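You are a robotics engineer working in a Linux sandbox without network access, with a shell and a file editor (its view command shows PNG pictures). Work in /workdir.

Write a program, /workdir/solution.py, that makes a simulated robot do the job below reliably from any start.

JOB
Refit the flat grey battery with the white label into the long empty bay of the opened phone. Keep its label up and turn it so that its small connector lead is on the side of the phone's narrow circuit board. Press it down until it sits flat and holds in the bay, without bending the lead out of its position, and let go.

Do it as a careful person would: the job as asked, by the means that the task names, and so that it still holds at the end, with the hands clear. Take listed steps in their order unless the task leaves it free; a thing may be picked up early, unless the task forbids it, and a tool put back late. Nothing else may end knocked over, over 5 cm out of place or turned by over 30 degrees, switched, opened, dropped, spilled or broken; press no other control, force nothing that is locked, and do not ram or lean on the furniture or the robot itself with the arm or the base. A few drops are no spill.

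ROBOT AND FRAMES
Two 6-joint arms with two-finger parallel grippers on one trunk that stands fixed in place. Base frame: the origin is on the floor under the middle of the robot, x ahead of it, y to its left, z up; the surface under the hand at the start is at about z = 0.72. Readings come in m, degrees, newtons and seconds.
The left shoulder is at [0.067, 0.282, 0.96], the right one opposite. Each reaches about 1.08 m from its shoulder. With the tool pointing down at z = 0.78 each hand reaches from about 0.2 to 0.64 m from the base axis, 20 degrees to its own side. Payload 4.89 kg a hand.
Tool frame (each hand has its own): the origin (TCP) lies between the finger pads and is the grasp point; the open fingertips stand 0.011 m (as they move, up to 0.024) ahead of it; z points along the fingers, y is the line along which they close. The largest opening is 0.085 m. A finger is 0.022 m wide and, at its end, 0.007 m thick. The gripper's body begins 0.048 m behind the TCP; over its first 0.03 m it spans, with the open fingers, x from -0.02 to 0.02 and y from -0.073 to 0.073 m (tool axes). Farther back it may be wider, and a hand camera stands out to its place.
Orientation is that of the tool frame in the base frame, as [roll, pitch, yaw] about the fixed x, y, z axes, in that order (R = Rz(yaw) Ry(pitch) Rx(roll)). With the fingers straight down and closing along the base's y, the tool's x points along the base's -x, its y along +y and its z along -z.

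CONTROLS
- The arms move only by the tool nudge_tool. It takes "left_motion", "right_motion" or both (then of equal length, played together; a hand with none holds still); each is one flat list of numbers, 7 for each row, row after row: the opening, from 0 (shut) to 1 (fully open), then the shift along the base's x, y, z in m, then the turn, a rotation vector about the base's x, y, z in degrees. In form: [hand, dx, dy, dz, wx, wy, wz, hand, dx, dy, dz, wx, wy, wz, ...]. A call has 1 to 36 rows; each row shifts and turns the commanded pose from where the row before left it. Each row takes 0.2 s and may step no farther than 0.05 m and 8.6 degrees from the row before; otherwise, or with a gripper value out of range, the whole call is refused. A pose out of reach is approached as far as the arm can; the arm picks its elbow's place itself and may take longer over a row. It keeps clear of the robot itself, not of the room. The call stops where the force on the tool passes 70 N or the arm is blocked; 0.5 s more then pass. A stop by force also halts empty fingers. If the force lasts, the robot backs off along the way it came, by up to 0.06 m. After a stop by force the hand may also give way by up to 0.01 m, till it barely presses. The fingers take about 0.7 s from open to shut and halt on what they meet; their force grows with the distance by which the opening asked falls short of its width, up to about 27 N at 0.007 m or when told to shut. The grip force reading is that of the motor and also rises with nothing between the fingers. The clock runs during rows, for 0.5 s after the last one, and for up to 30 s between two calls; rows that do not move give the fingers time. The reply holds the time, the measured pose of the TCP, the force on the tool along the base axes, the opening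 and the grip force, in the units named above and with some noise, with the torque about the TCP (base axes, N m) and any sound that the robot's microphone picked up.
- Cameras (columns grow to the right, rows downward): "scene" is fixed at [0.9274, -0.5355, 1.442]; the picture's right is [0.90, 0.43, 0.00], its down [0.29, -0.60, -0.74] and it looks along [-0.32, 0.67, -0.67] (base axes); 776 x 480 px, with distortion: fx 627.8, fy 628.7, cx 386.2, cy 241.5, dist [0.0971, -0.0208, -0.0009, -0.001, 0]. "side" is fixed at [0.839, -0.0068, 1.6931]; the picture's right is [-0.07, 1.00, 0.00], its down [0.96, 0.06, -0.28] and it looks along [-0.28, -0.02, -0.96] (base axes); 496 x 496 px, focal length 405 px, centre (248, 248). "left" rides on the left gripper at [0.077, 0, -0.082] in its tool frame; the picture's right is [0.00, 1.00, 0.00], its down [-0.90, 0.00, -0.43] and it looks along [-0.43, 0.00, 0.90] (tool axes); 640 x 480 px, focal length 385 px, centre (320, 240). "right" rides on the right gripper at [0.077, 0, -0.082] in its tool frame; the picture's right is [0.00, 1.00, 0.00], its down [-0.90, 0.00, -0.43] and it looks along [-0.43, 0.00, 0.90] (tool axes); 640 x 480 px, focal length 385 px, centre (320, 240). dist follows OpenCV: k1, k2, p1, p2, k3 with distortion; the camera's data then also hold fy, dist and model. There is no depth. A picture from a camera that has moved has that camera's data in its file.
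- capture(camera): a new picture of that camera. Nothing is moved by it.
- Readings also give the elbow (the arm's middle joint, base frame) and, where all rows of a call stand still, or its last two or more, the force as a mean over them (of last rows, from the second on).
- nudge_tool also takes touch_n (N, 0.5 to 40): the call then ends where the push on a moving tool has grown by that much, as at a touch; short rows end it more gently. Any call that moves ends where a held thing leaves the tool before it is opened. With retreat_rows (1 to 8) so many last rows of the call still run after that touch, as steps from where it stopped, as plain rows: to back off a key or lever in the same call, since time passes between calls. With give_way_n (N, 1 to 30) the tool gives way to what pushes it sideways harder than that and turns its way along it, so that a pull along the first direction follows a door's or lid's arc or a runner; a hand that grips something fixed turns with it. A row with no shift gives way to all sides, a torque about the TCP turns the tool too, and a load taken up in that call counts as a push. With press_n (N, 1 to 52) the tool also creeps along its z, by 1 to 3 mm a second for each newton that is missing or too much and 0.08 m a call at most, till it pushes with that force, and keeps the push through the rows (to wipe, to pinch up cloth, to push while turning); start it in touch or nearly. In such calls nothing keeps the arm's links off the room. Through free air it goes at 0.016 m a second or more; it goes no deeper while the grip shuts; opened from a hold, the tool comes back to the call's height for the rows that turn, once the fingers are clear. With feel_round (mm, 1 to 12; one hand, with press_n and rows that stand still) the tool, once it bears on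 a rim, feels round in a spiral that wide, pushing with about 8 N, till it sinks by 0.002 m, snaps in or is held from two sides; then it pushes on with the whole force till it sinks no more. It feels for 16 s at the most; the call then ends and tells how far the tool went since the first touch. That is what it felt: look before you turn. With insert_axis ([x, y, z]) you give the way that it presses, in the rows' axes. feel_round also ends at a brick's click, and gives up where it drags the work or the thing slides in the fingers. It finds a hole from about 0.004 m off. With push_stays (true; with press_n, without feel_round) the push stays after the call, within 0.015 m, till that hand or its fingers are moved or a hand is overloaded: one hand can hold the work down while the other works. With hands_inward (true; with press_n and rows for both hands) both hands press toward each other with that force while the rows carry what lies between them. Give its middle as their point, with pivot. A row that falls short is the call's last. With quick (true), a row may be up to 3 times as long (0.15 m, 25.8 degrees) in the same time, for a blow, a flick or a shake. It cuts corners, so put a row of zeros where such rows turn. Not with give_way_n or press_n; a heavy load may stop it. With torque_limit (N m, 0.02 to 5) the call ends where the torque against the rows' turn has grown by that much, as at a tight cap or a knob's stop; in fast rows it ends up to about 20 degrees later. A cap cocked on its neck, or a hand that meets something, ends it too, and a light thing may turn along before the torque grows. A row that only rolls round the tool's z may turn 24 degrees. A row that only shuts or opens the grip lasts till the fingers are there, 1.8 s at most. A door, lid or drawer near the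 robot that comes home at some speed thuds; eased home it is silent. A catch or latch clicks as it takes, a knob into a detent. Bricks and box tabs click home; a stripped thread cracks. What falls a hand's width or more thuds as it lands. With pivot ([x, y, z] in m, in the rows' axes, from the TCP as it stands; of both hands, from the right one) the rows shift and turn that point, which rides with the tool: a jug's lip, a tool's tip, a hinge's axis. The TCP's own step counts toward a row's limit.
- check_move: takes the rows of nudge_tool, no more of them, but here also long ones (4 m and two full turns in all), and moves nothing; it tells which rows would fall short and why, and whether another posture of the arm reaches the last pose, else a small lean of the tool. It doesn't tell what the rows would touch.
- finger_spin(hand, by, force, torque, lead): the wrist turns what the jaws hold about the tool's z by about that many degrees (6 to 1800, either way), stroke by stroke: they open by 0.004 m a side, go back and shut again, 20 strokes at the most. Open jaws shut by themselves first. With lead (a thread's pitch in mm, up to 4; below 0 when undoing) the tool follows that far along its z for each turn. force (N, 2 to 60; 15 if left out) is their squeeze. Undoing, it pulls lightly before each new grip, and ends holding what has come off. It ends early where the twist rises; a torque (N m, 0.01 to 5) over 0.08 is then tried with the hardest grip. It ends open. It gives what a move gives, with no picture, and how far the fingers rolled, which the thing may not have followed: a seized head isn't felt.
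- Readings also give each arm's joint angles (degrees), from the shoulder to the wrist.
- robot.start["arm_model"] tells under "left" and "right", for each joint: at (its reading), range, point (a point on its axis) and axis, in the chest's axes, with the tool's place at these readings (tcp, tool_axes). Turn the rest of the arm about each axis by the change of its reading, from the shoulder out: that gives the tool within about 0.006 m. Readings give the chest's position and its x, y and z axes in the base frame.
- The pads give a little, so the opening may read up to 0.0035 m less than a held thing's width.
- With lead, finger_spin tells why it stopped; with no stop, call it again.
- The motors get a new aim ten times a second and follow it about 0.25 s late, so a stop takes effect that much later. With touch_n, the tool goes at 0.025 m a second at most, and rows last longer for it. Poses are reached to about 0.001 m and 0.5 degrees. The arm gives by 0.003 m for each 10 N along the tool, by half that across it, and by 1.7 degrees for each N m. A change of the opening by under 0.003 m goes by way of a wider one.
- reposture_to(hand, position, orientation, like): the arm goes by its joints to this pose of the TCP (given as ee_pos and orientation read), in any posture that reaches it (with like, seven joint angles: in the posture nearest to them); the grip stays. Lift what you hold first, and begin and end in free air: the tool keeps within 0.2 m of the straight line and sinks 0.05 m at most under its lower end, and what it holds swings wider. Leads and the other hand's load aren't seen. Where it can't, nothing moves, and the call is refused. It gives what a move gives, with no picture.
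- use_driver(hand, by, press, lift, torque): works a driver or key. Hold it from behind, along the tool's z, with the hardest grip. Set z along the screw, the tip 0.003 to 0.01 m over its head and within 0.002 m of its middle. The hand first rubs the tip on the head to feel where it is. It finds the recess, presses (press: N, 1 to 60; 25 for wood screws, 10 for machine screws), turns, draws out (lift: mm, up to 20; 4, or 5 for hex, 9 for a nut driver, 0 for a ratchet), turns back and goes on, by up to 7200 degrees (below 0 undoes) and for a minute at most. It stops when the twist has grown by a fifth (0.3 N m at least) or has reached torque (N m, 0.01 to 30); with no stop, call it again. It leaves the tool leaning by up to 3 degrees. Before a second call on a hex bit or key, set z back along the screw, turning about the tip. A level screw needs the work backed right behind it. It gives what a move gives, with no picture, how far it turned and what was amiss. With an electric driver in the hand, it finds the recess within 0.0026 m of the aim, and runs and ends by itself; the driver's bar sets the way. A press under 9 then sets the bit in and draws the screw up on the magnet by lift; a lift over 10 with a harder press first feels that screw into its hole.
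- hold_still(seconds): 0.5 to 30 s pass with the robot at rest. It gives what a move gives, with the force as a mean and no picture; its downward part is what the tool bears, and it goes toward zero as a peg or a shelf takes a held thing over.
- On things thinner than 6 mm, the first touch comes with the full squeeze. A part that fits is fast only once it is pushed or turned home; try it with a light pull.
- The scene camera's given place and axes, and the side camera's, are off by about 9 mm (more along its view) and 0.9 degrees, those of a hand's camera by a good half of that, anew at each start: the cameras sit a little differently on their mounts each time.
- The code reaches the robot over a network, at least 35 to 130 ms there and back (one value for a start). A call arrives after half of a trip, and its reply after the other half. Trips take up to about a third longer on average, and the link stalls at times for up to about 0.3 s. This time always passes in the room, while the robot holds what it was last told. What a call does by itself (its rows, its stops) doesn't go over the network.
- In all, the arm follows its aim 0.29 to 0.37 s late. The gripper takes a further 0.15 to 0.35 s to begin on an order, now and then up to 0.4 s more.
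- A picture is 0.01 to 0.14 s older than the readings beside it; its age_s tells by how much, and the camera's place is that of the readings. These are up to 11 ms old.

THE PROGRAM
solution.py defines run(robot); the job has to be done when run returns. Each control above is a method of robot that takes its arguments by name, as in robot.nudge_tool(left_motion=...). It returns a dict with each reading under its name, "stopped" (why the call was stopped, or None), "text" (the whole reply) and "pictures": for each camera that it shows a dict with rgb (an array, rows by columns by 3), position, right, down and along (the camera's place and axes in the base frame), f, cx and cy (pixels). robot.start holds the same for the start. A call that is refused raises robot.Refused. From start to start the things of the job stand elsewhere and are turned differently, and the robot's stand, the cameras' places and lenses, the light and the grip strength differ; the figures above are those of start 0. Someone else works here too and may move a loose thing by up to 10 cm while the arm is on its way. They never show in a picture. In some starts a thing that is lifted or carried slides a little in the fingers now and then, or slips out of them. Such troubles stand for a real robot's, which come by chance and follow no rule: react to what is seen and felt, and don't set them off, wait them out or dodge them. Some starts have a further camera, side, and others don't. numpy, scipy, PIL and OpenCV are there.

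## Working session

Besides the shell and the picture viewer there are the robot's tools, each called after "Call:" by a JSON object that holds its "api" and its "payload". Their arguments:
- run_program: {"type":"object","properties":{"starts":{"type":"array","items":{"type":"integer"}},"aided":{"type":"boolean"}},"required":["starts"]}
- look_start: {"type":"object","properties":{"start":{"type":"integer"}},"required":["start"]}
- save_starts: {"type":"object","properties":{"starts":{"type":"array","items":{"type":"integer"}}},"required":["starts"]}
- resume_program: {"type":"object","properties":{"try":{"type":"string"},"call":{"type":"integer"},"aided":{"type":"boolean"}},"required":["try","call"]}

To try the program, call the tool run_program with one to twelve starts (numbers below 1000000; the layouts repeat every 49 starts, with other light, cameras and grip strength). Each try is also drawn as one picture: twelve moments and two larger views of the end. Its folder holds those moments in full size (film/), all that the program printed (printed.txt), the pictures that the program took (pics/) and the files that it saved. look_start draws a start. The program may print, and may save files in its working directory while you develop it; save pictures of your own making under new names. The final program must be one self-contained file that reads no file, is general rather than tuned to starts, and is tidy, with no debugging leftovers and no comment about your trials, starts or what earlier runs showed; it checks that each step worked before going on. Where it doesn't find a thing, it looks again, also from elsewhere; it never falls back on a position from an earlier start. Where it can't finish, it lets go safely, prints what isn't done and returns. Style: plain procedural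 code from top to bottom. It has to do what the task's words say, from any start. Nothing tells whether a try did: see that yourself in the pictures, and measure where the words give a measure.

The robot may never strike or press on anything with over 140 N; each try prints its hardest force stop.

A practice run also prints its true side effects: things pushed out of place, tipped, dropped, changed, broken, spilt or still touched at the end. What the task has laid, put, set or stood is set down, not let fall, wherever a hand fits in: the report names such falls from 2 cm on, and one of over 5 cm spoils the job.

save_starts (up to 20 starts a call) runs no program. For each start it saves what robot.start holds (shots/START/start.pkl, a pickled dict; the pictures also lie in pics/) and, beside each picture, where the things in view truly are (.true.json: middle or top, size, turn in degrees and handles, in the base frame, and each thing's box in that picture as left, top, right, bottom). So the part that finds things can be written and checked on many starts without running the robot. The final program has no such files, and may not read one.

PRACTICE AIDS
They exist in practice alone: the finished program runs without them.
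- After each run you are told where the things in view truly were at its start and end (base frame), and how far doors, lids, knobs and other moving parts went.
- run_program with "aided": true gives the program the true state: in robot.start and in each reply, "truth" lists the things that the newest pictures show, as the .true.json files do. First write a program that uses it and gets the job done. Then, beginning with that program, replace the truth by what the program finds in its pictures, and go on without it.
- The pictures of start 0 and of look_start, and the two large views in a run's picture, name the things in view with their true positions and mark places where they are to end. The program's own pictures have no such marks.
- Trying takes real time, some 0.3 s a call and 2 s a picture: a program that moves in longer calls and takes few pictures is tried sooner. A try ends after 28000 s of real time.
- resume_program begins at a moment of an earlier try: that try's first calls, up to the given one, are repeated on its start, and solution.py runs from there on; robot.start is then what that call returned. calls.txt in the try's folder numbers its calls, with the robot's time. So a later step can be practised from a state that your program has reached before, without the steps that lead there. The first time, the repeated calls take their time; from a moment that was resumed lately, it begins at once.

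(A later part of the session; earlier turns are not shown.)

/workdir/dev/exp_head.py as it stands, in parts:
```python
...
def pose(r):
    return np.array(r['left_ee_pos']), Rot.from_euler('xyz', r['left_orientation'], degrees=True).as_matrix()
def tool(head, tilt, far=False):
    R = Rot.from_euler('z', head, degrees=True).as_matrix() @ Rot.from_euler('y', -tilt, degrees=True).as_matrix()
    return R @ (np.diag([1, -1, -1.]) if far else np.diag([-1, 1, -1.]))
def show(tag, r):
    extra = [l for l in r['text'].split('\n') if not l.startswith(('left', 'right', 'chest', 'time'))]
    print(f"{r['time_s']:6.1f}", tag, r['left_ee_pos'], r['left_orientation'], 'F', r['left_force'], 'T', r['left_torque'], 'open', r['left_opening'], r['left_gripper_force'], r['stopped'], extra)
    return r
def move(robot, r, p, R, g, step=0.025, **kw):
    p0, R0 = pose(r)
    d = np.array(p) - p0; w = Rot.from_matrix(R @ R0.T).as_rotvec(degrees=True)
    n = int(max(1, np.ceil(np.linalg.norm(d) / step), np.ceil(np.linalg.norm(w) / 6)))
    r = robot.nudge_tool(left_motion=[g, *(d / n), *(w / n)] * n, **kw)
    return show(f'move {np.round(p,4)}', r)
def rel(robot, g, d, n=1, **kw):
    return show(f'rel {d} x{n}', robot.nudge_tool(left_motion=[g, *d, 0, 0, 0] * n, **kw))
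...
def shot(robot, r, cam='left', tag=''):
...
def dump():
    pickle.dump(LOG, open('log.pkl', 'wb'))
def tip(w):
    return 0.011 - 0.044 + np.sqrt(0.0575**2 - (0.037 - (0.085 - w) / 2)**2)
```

View /workdir/dev/m1.png

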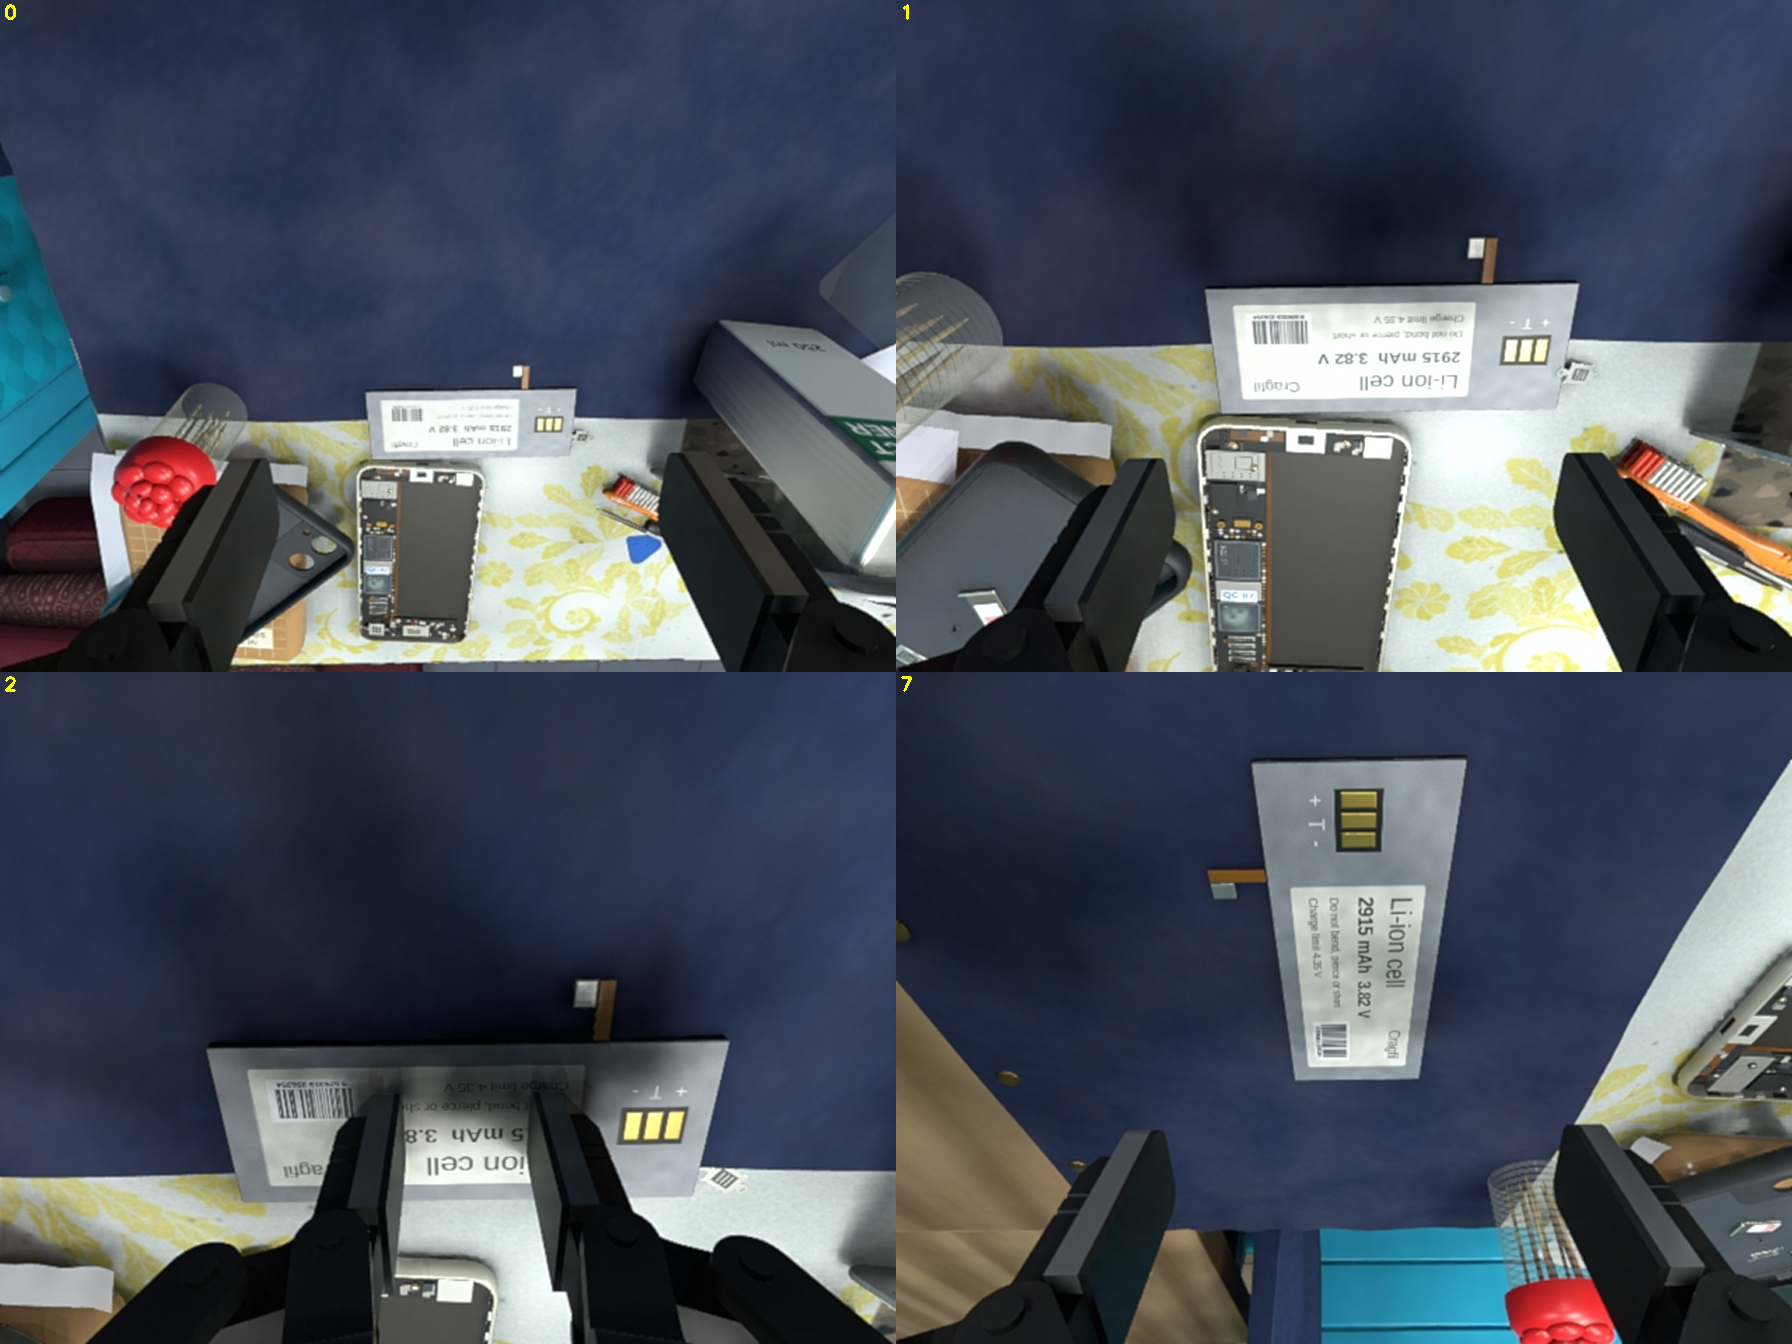

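View /workdir/dev/m2.png

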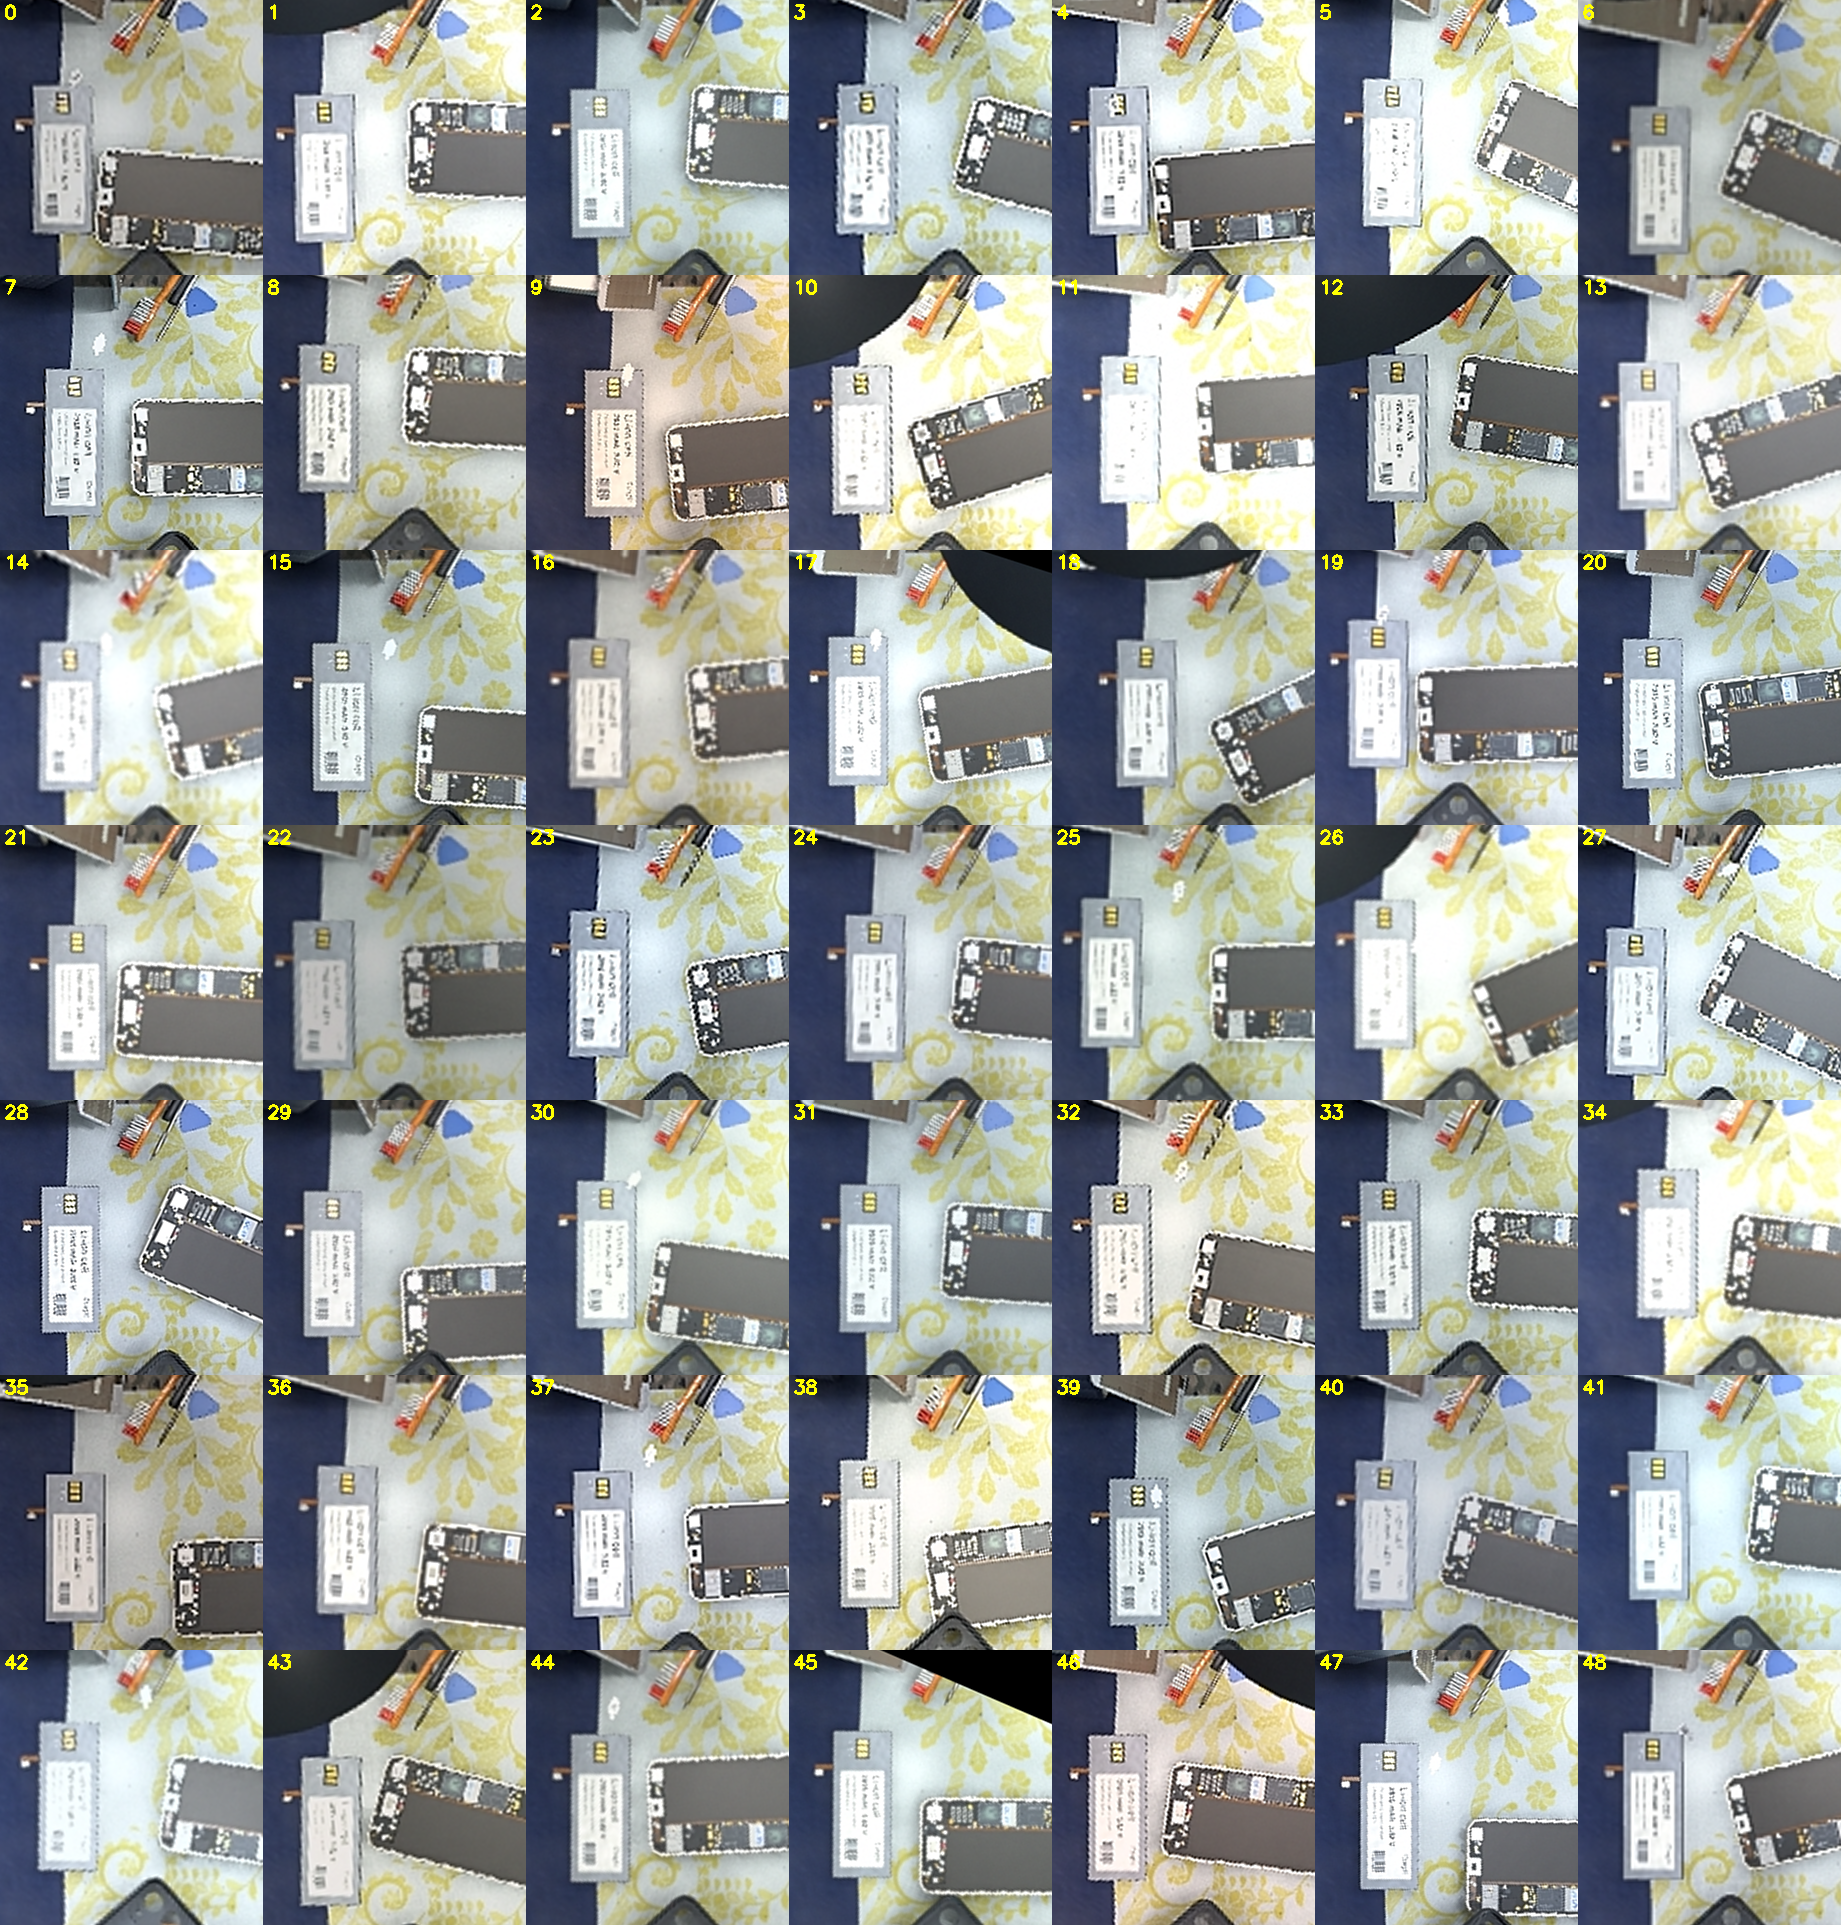

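```bash
cd /workdir; cat dev/exp_head.py - > solution.py <<'E'
def hold(robot): return show('hold', robot.hold_still(seconds=0.5))
def run(robot):
    r = robot.start
    p, R = pose(r)
    r = move(robot, r, [p[0], p[1], 0.97], R, 1)
    r = move(robot, r, [0.62, 0.02, 0.97], tool(0, 0), 1)
    r = move(robot, r, [0.66, 0.02, 0.92], tool(0, 10), 1); r = hold(robot); T = shot(robot, r)
    r = move(robot, r, [0.74, 0.02, 0.86], tool(0, 0), 1); r = hold(robot); T = shot(robot, r)
    b = np.array(T['phone battery']['centre']); ph = np.array(T['opened phone']['centre']); yaw = (T['opened phone']['yaw'] + 90) % 180 - 90
    R = tool(yaw, 22)
    r = move(robot, r, [ph[0] - 0.03, ph[1], 0.82], R, 1); r = hold(robot); T = shot(robot, r)
    r = move(robot, r, [ph[0] - 0.01, ph[1], 0.79], R, 1); r = hold(robot); T = shot(robot, r)
    r = move(robot, r, [b[0], b[1], 0.82], tool(-60, 0), 1); r = hold(robot); T = shot(robot, r)
    r = move(robot, r, [b[0], b[1], 0.82], tool(60, 0), 1); r = hold(robot); T = shot(robot, r)
    r = move(robot, r, [b[0], b[1], 0.79], tool(0, 0), 1); r = hold(robot); T = shot(robot, r)
    print(T.get('battery cover'))
    g = 0.0
    r = move(robot, r, [b[0], b[1], 0.724 + tip(0.0) + 0.006], tool(0, 0), g)
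    r = rel(robot, g, [0, 0, -0.001], 14, touch_n=2.5)
    r = rel(robot, g, [-0.01, 0, 0], 12, press_n=4); shot(robot, r)
    r = rel(robot, g, [0, 0, 0.02], 3); r = rel(robot, 1, [0, 0, 0]); T = shot(robot, r)
    print(T.get('battery cover'))
    dump()
E
```

```text
(no output)
```

Call:
{"api": "run_program", "payload": {"starts": [39,38,4], "aided": true}}

```text
start 39: the program ran to its end; ended at 40 s after 30 calls; force stops 0; side effects: none; picture: runs/008_start39/film.png
truly, at the start (base frame, m): opened phone middle [0.905, 0.01, 0.723], turned 14.0 degrees; navy curtain middle [0.624, -0.382, 1.033], its own corners [[0.604, -0.549, 0.153], [0.633, -0.208, 0.154], [0.637, -0.205, 1.91], [0.619, -0.55, 1.91]], 2% lying open; lamp lower arm middle [0.839, 0.308, 0.942], turned to -0.0 degrees (shut -15.0, open 35.0); glass screen guard middle [0.652, 0.271, 0.72], turned 142.0 degrees; sealed cleaner tin middle [0.729, 0.173, 0.788], turned 83.0 degrees; repair book cover middle [0.645, 0.438, 0.734], turned to -0.0 degrees (shut 0.0, open 180.0); repair book middle [0.645, 0.438, 0.727], turned 86.0 degrees; plastic spudger middle [0.5, 0.3, 0.723], turned 90.0 degrees; white wiping rag middle [0.743, 0.313, 0.724], its own corners [[0.743, 0.214, 0.721], [0.679, 0.306, 0.721], [0.746, 0.407, 0.721], [0.681, 0.321, 0.723]], 58% lying open; alcohol bottle cap middle [0.4, -0.1, 0.822], turned 90.0 degrees; phone display middle [0.777, 0.167, 0.792], turned 173.0 degrees; lamp swivel middle [0.818, 0.338, 0.767], turned to -0.0 degrees (shut -70.0, open 70.0); nipper handle middle [0.787, 0.24, 0.728], turned to -0.0 degrees (shut 0.0, open 28.0); black flex board middle [0.808, 0.236, 0.721], turned 90.0 degrees; alcohol bottle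 middle [0.4, -0.1, 0.766], turned 90.0 degrees; steel nippers middle [0.811, 0.22, 0.723], turned 90.0 degrees
truly, at the end (base frame, m): opened phone middle [0.905, 0.01, 0.723], turned 14.0 degrees; phone battery middle [0.652, 0.02, 0.722], turned -90.0 degrees; phone battery lead middle [0.619, 0.047, 0.723], turned to -0.0 degrees (shut 0.0, open 95.0); battery cover middle [0.667, 0.064, 0.724], turned 1.0 degrees; driver swivel cap middle [0.5, 0.037, 0.726], turned to 0.0 degrees (shut 0.0, open 360.0); sealed cleaner tin middle [0.729, 0.173, 0.788], turned 83.0 degrees; teal precision screwdriver middle [0.5, 0.106, 0.728], turned 90.0 degrees; toothpick middle [0.754, -0.122, 0.753], turned 90.0 degrees; toothpick pot cap middle [0.759, -0.126, 0.784], turned 90.0 degrees; navy curtain middle [0.624, -0.382, 1.033], its own corners [[0.604, -0.549, 0.153], [0.633, -0.208, 0.154], [0.637, -0.205, 1.91], [0.619, -0.55, 1.91]], 2% lying open; toothpick middle [0.75, -0.129, 0.753], turned 90.0 degrees; toothpick pot middle [0.759, -0.126, 0.752], turned 90.0 degrees; phone display middle [0.777, 0.167, 0.792], turned 173.0 degrees; toothpick middle [0.769, -0.132, 0.753], turned 90.0 degrees; toothpick middle [0.764, -0.136, 0.753], turned 90.0 degrees; parts case latch middle [0.442, 0.05, 0.756], turned to 0.0 degrees (shut 0.0, open 80.0)
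truly, parts that move: lamp lower arm turns from -15 (shut) to 35 (open) degrees: -0 at the start, -0 to -0 on the way, -0 at the end; repair book cover turns from 0 (shut) to 180 (open) degrees: -0 at the start, -0 to -0 on the way, -0 at the end; lamp swivel turns from -70 (shut) to 70 (open) degrees: -0 at the start, -0 to -0 on the way, -0 at the end; nipper handle turns from 0 (shut) to 28 (open) degrees: -0 at the start, -0 to -0 on the way, -0 at the end; parts case handle turns from 0 (shut) to 178 (open) degrees: -0 at the start, -0 to -0 on the way, -0 at the end; driver swivel cap turns from 0 (shut) to 360 (open) degrees: 0 at the start, 0 to 0 on the way, 0 at the end; phone battery lead turns from 0 (shut) to 95 (open) degrees: -0 at the start, -0 to -0 on the way, -0 at the end; parts case latch turns from 0 (shut) to 80 (open) degrees: 0 at the start, 0 to 0 on the way, 0 at the end
      cam in tool [ 76.7   1.1 -81.6] [-0.4313  0.0005  0.9022] 0.043
  28.2 move [0.77 0.02 0.79] [0.7686, 0.0195, 0.7903] [-180.0, -0.1, 179.9] F [-1.1, 0.3, 0.3] T [0.02, -0.01, -0.02] open 0.0853 0.1 None []
  29.2 hold [0.7686, 0.0195, 0.7904] [-180.0, -0.1, 180.0] F [0.0, 0.0, -0.3] T [-0.03, 0.0, 0.03] open 0.0853 0.1 None []
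   shot 6  [('phone battery', [0.77, 0.02, 0.722], -90.0, 0, None, [0.72, 0.724]), ('opened phone', [0.905, 0.01, 0.723], 14.0, 0, None, [0.72, 0.727]), ('phone battery lead', [0.736, 0.047, 0.723], None, None, -0.0, None)]
      cam in tool [ 77.6   0.5 -82. ] [-0.4312  0.0006  0.9022] 0.047
{'name': 'battery cover', 'centre': [0.785, 0.064, 0.724], 'size': [0.008, 0.018, 0.0], 'yaw': 1.0, 'tilt': 0, 'foot_top_z': [0.724, 0.724]}
  31.1 move [0.77   0.02   0.7542] [0.7702, 0.0206, 0.7531] [-179.9, 0.2, 180.0] F [-0.1, 0.1, -0.4] T [0.02, -0.02, -0.03] open 0.0 22.8 None []
  33.5 rel [0, 0, -0.001] x14 [0.7707, 0.0212, 0.7475] [-179.9, 0.2, 180.0] F [0.0, 0.2, 1.4] T [0.01, 0.01, 0.0] open 0.0 21.1 stopped in row 9 (left hand): the force on the tool changed by as much as was asked; the commanded pose now lies on the row's line, as far along as the tool got ["stopped in row 9 (left hand): the force on the tool changed by as much as was asked; the commanded pose now lies on the row's line, as far along as the tool got"]
  36.7 rel [-0.01, 0, 0] x12 [0.6519, 0.0213, 0.7473] [-179.9, 0.3, 180.0] F [1.8, 0.6, 3.0] T [0.02, 0.04, 0.0] open 0.0 20.8 None []
   shot 7  [('phone battery', [0.653, 0.02, 0.722], -90.0, 0, None, [0.72, 0.724]), ('opened phone', [0.905, 0.01, 0.723], 14.0, 0, None, [0.72, 0.727]), ('phone battery lead', [0.619, 0.047, 0.723], None, None, -0.0, None)]
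      cam in tool [ 77.6   0.1 -82. ] [-0.4306 -0.0001  0.9026] 0.047
  38.0 rel [0, 0, 0.02] x3 [0.6499, 0.0219, 0.8051] [-179.9, 0.2, 180.0] F [0.6, 0.5, 0.3] T [0.01, 0.01, 0.01] open 0.0 23.2 None []
  39.8 rel [0, 0, 0] x1 [0.65, 0.0219, 0.8058] [-179.9, 0.1, 180.0] F [0.7, 0.4, 0.3] T [-0.01, 0.0, 0.03] open 0.0851 0.0 None []
   shot 8  [('phone battery', [0.652, 0.02, 0.722], -90.0, 0, None, [0.72, 0.724]), ('opened phone', [0.905, 0.01, 0.723], 14.0, 0, None, [0.72, 0.727]), ('phone battery lead', [0.619, 0.047, 0.723], None, None, -0.0, None)]
      cam in tool [ 77.6   0.7 -81.8] [-0.4314  0.0008  0.9021] 0.04
{'name': 'battery cover', 'centre': [0.667, 0.064, 0.724], 'size': [0.008, 0.018, 0.0], 'yaw': 1.0, 'tilt': 0, 'foot_top_z': [0.724, 0.724]}

start 38: the program ran to its end; ended at 42 s after 30 calls; force stops 0; side effects: none; picture: runs/008_start38/film.png
truly, at the start (base frame, m): opened phone middle [0.945, 0.039, 0.723], turned -173.0 degrees; navy curtain middle [0.674, -0.332, 1.033], its own corners [[0.654, -0.499, 0.153], [0.683, -0.158, 0.154], [0.687, -0.155, 1.91], [0.669, -0.5, 1.91]], 2% lying open; alcohol bottle cap middle [0.45, -0.05, 0.822], turned 90.0 degrees; plastic spudger middle [0.55, 0.35, 0.723], turned 90.0 degrees; parts case handle middle [0.465, 0.1, 0.806], turned to -0.0 degrees (shut 0.0, open 178.0); parts case lid middle [0.45, 0.1, 0.792], turned to -0.0 degrees (shut 0.0, open 100.0); alcohol bottle middle [0.45, -0.05, 0.766], turned 90.0 degrees; teal precision screwdriver middle [0.55, 0.156, 0.728], turned 90.0 degrees; parts case latch middle [0.492, 0.1, 0.756], turned to 0.0 degrees (shut 0.0, open 80.0); glass screen guard middle [0.702, 0.321, 0.72], turned 142.0 degrees; rosin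 block middle [0.446, 0.122, 0.731], turned 95.0 degrees; aluminium parts case middle [0.45, 0.1, 0.745], turned 90.0 degrees; driver swivel cap middle [0.55, 0.087, 0.726], turned to 0.0 degrees (shut 0.0, open 360.0); sealed cleaner tin middle [0.779, 0.223, 0.788], turned 83.0 degrees; spare flex board middle [0.438, 0.076, 0.736], turned 113.0 degrees; amber tape roll middle [0.444, 0.074, 0.729], turned 87.0 degrees
truly, at the end (base frame, m): opened phone middle [0.945, 0.039, 0.723], turned -173.0 degrees; phone battery middle [0.701, 0.07, 0.722], turned -90.0 degrees; phone battery lead middle [0.668, 0.097, 0.723], turned to -0.0 degrees (shut 0.0, open 95.0); driver swivel cap middle [0.55, 0.087, 0.726], turned to 0.0 degrees (shut 0.0, open 360.0); sealed cleaner tin middle [0.779, 0.223, 0.788], turned 83.0 degrees; toothpick middle [0.805, -0.065, 0.753], turned 90.0 degrees; teal precision screwdriver middle [0.55, 0.156, 0.728], turned 90.0 degrees; toothpick middle [0.804, -0.072, 0.753], turned 90.0 degrees; toothpick pot cap middle [0.809, -0.076, 0.784], turned 90.0 degrees; toothpick middle [0.8, -0.079, 0.753], turned 90.0 degrees; toothpick middle [0.809, -0.073, 0.753], turned 90.0 degrees; toothpick middle [0.818, -0.069, 0.753], turned 90.0 degrees; toothpick middle [0.806, -0.08, 0.753], turned 90.0 degrees; toothpick pot middle [0.809, -0.076, 0.752], turned 90.0 degrees; camera bracket middle [0.875, 0.057, 0.725], turned -173.0 degrees; phone display middle [0.827, 0.217, 0.792], turned 173.0 degrees
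truly, parts that move: parts case handle turns from 0 (shut) to 178 (open) degrees: -0 at the start, -0 to -0 on the way, -0 at the end; parts case lid turns from 0 (shut) to 100 (open) degrees: -0 at the start, -0 to -0 on the way, -0 at the end; parts case latch turns from 0 (shut) to 80 (open) degrees: 0 at the start, 0 to 0 on the way, 0 at the end; driver swivel cap turns from 0 (shut) to 360 (open) degrees: 0 at the start, 0 to 0 on the way, 0 at the end; phone battery lead turns from 0 (shut) to 95 (open) degrees: -0 at the start, -0 to -0 on the way, -0 at the end
.1 None []
   shot 5  [('phone battery', [0.82, 0.07, 0.722], -90.0, 0, None, [0.72, 0.724]), ('opened phone', [0.945, 0.039, 0.723], -173.0, 0, None, [0.72, 0.727]), ('phone battery lead', [0.786, 0.097, 0.723], None, None, -0.0, None)]
      cam in tool [ 76.3  -0.  -81.8] [-0.4309 -0.001   0.9025] 0.015
  29.9 move [0.82 0.07 0.79] [0.8202, 0.0706, 0.7891] [179.6, -0.1, 179.8] F [0.8, 0.6, 0.6] T [0.02, -0.02, -0.02] open 0.0852 0.0 None []
  31.0 hold [0.8202, 0.0704, 0.7895] [179.6, -0.1, 179.9] F [0.6, -0.2, 0.0] T [0.02, 0.03, 0.03] open 0.0852 0.1 None []
   shot 6  [('phone battery', [0.82, 0.07, 0.722], -90.0, 0, None, [0.72, 0.724]), ('opened phone', [0.945, 0.039, 0.723], -173.0, 0, None, [0.72, 0.727]), ('phone battery lead', [0.786, 0.097, 0.723], None, None, -0.0, None)]
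      cam in tool [ 76.2   0.6 -81.6] [-0.4318 -0.0004  0.902 ] 0.021
None
  33.0 move [0.82   0.07   0.7542] [0.8197, 0.0693, 0.7529] [-179.8, -0.2, 179.9] F [0.0, 0.0, -0.7] T [-0.03, 0.02, 0.01] open 0.0001 26.4 None []
  35.6 rel [0, 0, -0.001] x14 [0.8208, 0.0691, 0.7474] [-179.8, -0.1, 179.9] F [1.2, 0.8, 0.6] T [-0.02, 0.01, 0.03] open 0.0001 24.3 stopped in row 10 (left hand): the force on the tool changed by as much as was asked; the commanded pose now lies on the row's line, as far along as the tool got ["stopped in row 10 (left hand): the force on the tool changed by as much as was asked; the commanded pose now lies on the row's line, as far along as the tool got"]
  38.8 rel [-0.01, 0, 0] x12 [0.701, 0.0697, 0.7474] [-179.7, 0.0, 179.9] F [1.9, 0.5, 4.1] T [-0.01, -0.04, -0.05] open 0.0001 23.6 None []
   shot 7  [('phone battery', [0.702, 0.07, 0.722], -90.0, 0, None, [0.72, 0.724]), ('opened phone', [0.945, 0.039, 0.723], -173.0, 0, None, [0.72, 0.727]), ('phone battery lead', [0.668, 0.097, 0.723], None, None, -0.0, None)]
      cam in tool [ 76.8   0.4 -81.7] [-0.4319  0.0002  0.9019] 0.028
  40.2 rel [0, 0, 0.02] x3 [0.698, 0.0693, 0.8062] [-179.8, -0.1, 179.9] F [-0.3, -1.1, -0.6] T [0.0, 0.02, 0.0] open 0.0001 26.4 None []
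  42.2 rel [0, 0, 0] x1 [0.6987, 0.0699, 0.8063] [-179.8, -0.2, 179.9] F [-0.5, 0.2, -0.5] T [-0.01, 0.04, -0.02] open 0.0849 0.2 None []
   shot 8  [('phone battery', [0.701, 0.07, 0.722], -90.0, 0, None, [0.72, 0.724]), ('opened phone', [0.945, 0.039, 0.723], -173.0, 0, None, [0.72, 0.727]), ('phone battery lead', [0.668, 0.097, 0.723], None, None, -0.0, None)]
      cam in tool [ 76.7   0.5 -81.6] [-0.4317 -0.0014  0.902 ] 0.026
None

start 4: the program ran to its end; ended at 41 s after 30 calls; force stops 0; side effects: none; picture: runs/008_start4/film.png
truly, at the start (base frame, m): opened phone middle [0.927, -0.008, 0.723], turned 5.0 degrees; plastic spudger middle [0.55, 0.3, 0.723], turned 90.0 degrees; navy curtain middle [0.674, -0.382, 1.033], its own corners [[0.654, -0.549, 0.153], [0.683, -0.208, 0.154], [0.687, -0.205, 1.91], [0.669, -0.55, 1.91]], 2% lying open; glass screen guard middle [0.702, 0.271, 0.72], turned 142.0 degrees; alcohol bottle cap middle [0.45, -0.1, 0.822], turned 90.0 degrees; teal precision screwdriver middle [0.55, 0.106, 0.728], turned 90.0 degrees; parts case handle middle [0.465, 0.05, 0.806], turned to -0.0 degrees (shut 0.0, open 178.0); parts case lid middle [0.45, 0.05, 0.792], turned to -0.0 degrees (shut 0.0, open 100.0); sealed cleaner tin middle [0.779, 0.173, 0.788], turned 83.0 degrees; parts case latch middle [0.492, 0.05, 0.756], turned to 0.0 degrees (shut 0.0, open 80.0); repair book cover middle [0.695, 0.438, 0.734], turned to -0.0 degrees (shut 0.0, open 180.0); repair book middle [0.695, 0.438, 0.727], turned 86.0 degrees; rosin block middle [0.446, 0.072, 0.731], turned 95.0 degrees; driver swivel cap middle [0.55, 0.037, 0.726], turned to 0.0 degrees (shut 0.0, open 360.0); aluminium parts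 case middle [0.45, 0.05, 0.745], turned 90.0 degrees; alcohol bottle middle [0.45, -0.1, 0.766], turned 90.0 degrees
truly, at the end (base frame, m): opened phone middle [0.927, -0.008, 0.723], turned 5.0 degrees; phone battery middle [0.702, 0.019, 0.722], turned -90.0 degrees; battery cover middle [0.698, 0.063, 0.724], turned -8.0 degrees; phone battery lead middle [0.668, 0.046, 0.723], turned to -0.0 degrees (shut 0.0, open 95.0); driver swivel cap middle [0.55, 0.037, 0.726], turned to 0.0 degrees (shut 0.0, open 360.0); sealed cleaner tin middle [0.779, 0.173, 0.788], turned 83.0 degrees; toothpick pot cap middle [0.809, -0.126, 0.784], turned 90.0 degrees; teal precision screwdriver middle [0.55, 0.106, 0.728], turned 90.0 degrees; toothpick middle [0.8, -0.129, 0.753], turned 90.0 degrees; toothpick middle [0.806, -0.13, 0.753], turned 90.0 degrees; toothpick pot middle [0.809, -0.126, 0.752], turned 90.0 degrees; phone display middle [0.827, 0.167, 0.792], turned 173.0 degrees; toothpick middle [0.819, -0.132, 0.753], turned 90.0 degrees; toothpick middle [0.814, -0.136, 0.753], turned 90.0 degrees; navy curtain middle [0.674, -0.382, 1.033], its own corners [[0.654, -0.549, 0.153], [0.683, -0.208, 0.154], [0.687, -0.205, 1.91], [0.669, -0.55, 1.91]], 2% lying open; parts case latch middle [0.492, 0.05, 0.756], turned to 0.0 degrees (shut 0.0, open 80.0)
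truly, parts that move: parts case handle turns from 0 (shut) to 178 (open) degrees: -0 at the start, -0 to -0 on the way, -0 at the end; parts case lid turns from 0 (shut) to 100 (open) degrees: -0 at the start, -0 to -0 on the way, -0 at the end; parts case latch turns from 0 (shut) to 80 (open) degrees: 0 at the start, 0 to 0 on the way, 0 at the end; repair book cover turns from 0 (shut) to 180 (open) degrees: -0 at the start, -0 to -0 on the way, -0 at the end; driver swivel cap turns from 0 (shut) to 360 (open) degrees: 0 at the start, 0 to 0 on the way, 0 at the end; phone battery lead turns from 0 (shut) to 95 (open) degrees: -0 at the start, -0 to -0 on the way, -0 at the end
l [ 77.6   0.1 -81.9] [-0.4318  0.0009  0.902 ] 0.032
  29.0 move [0.82 0.02 0.79] [0.8206, 0.0199, 0.7898] [-179.9, 0.0, 180.0] F [0.4, -1.0, 0.3] T [0.0, 0.0, -0.01] open 0.0848 0.0 None []
  30.1 hold [0.8207, 0.0201, 0.7897] [-179.9, 0.0, -179.9] F [-0.7, -0.2, 0.2] T [-0.03, -0.01, 0.0] open 0.0848 0.1 None []
   shot 6  [('phone battery', [0.82, 0.02, 0.722], -90.0, 0, None, [0.72, 0.724]), ('opened phone', [0.927, -0.008, 0.723], 5.0, 0, None, [0.72, 0.727]), ('phone battery lead', [0.786, 0.047, 0.723], None, None, -0.0, None)]
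      cam in tool [ 77.4  -0.8 -82. ] [-0.4294  0.001   0.9031] 0.048
{'name': 'battery cover', 'centre': [0.816, 0.064, 0.724], 'size': [0.008, 0.018, 0.0], 'yaw': -8.0, 'tilt': 0, 'foot_top_z': [0.724, 0.724]}
  32.0 move [0.82   0.02   0.7542] [0.8194, 0.0203, 0.7533] [-180.0, 0.2, -179.9] F [-0.3, -0.3, 0.1] T [0.0, 0.01, 0.0] open 0.0 29.8 None []
  34.7 rel [0, 0, -0.001] x14 [0.8197, 0.0204, 0.7476] [179.9, 0.2, -179.9] F [0.5, -0.4, 0.6] T [-0.03, 0.02, 0.0] open 0.0 26.9 stopped in row 11 (left hand): the force on the tool changed by as much as was asked; the commanded pose now lies on the row's line, as far along as the tool got ["stopped in row 11 (left hand): the force on the tool changed by as much as was asked; the commanded pose now lies on the row's line, as far along as the tool got"]
  37.8 rel [-0.01, 0, 0] x12 [0.7006, 0.0194, 0.7473] [-180.0, 0.3, -179.9] F [1.3, 0.6, 2.7] T [0.01, 0.03, 0.02] open 0.0 26.6 None []
   shot 7  [('phone battery', [0.702, 0.019, 0.722], -90.0, 0, None, [0.72, 0.724]), ('opened phone', [0.927, -0.008, 0.723], 5.0, 0, None, [0.72, 0.727]), ('phone battery lead', [0.669, 0.046, 0.723], None, None, -0.0, None)]
      cam in tool [ 77.1  -0.6 -81.9] [-0.4303  0.0018  0.9028] 0.031
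  39.2 rel [0, 0, 0.02] x3 [0.7003, 0.0195, 0.8066] [-180.0, 0.3, -179.9] F [-0.8, 0.0, 0.0] T [-0.01, 0.0, 0.01] open 0.0 29.2 None []
  41.2 rel [0, 0, 0] x1 [0.7003, 0.0195, 0.8064] [179.9, 0.2, -179.9] F [-1.2, 0.2, 0.3] T [-0.02, 0.04, -0.01] open 0.0851 0.0 None []
   shot 8  [('phone battery', [0.702, 0.019, 0.722], -90.0, 0, None, [0.72, 0.724]), ('opened phone', [0.927, -0.008, 0.723], 5.0, 0, None, [0.72, 0.727]), ('phone battery lead', [0.668, 0.046, 0.723], None, None, -0.0, None)]
      cam in tool [ 77.   -0.3 -82.2] [-0.4302  0.0003  0.9027] 0.035
{'name': 'battery cover', 'centre': [0.698, 0.063, 0.724], 'size': [0.008, 0.018, 0.0], 'yaw': -8.0, 'tilt': 0, 'foot_top_z': [0.724, 0.724]}
```

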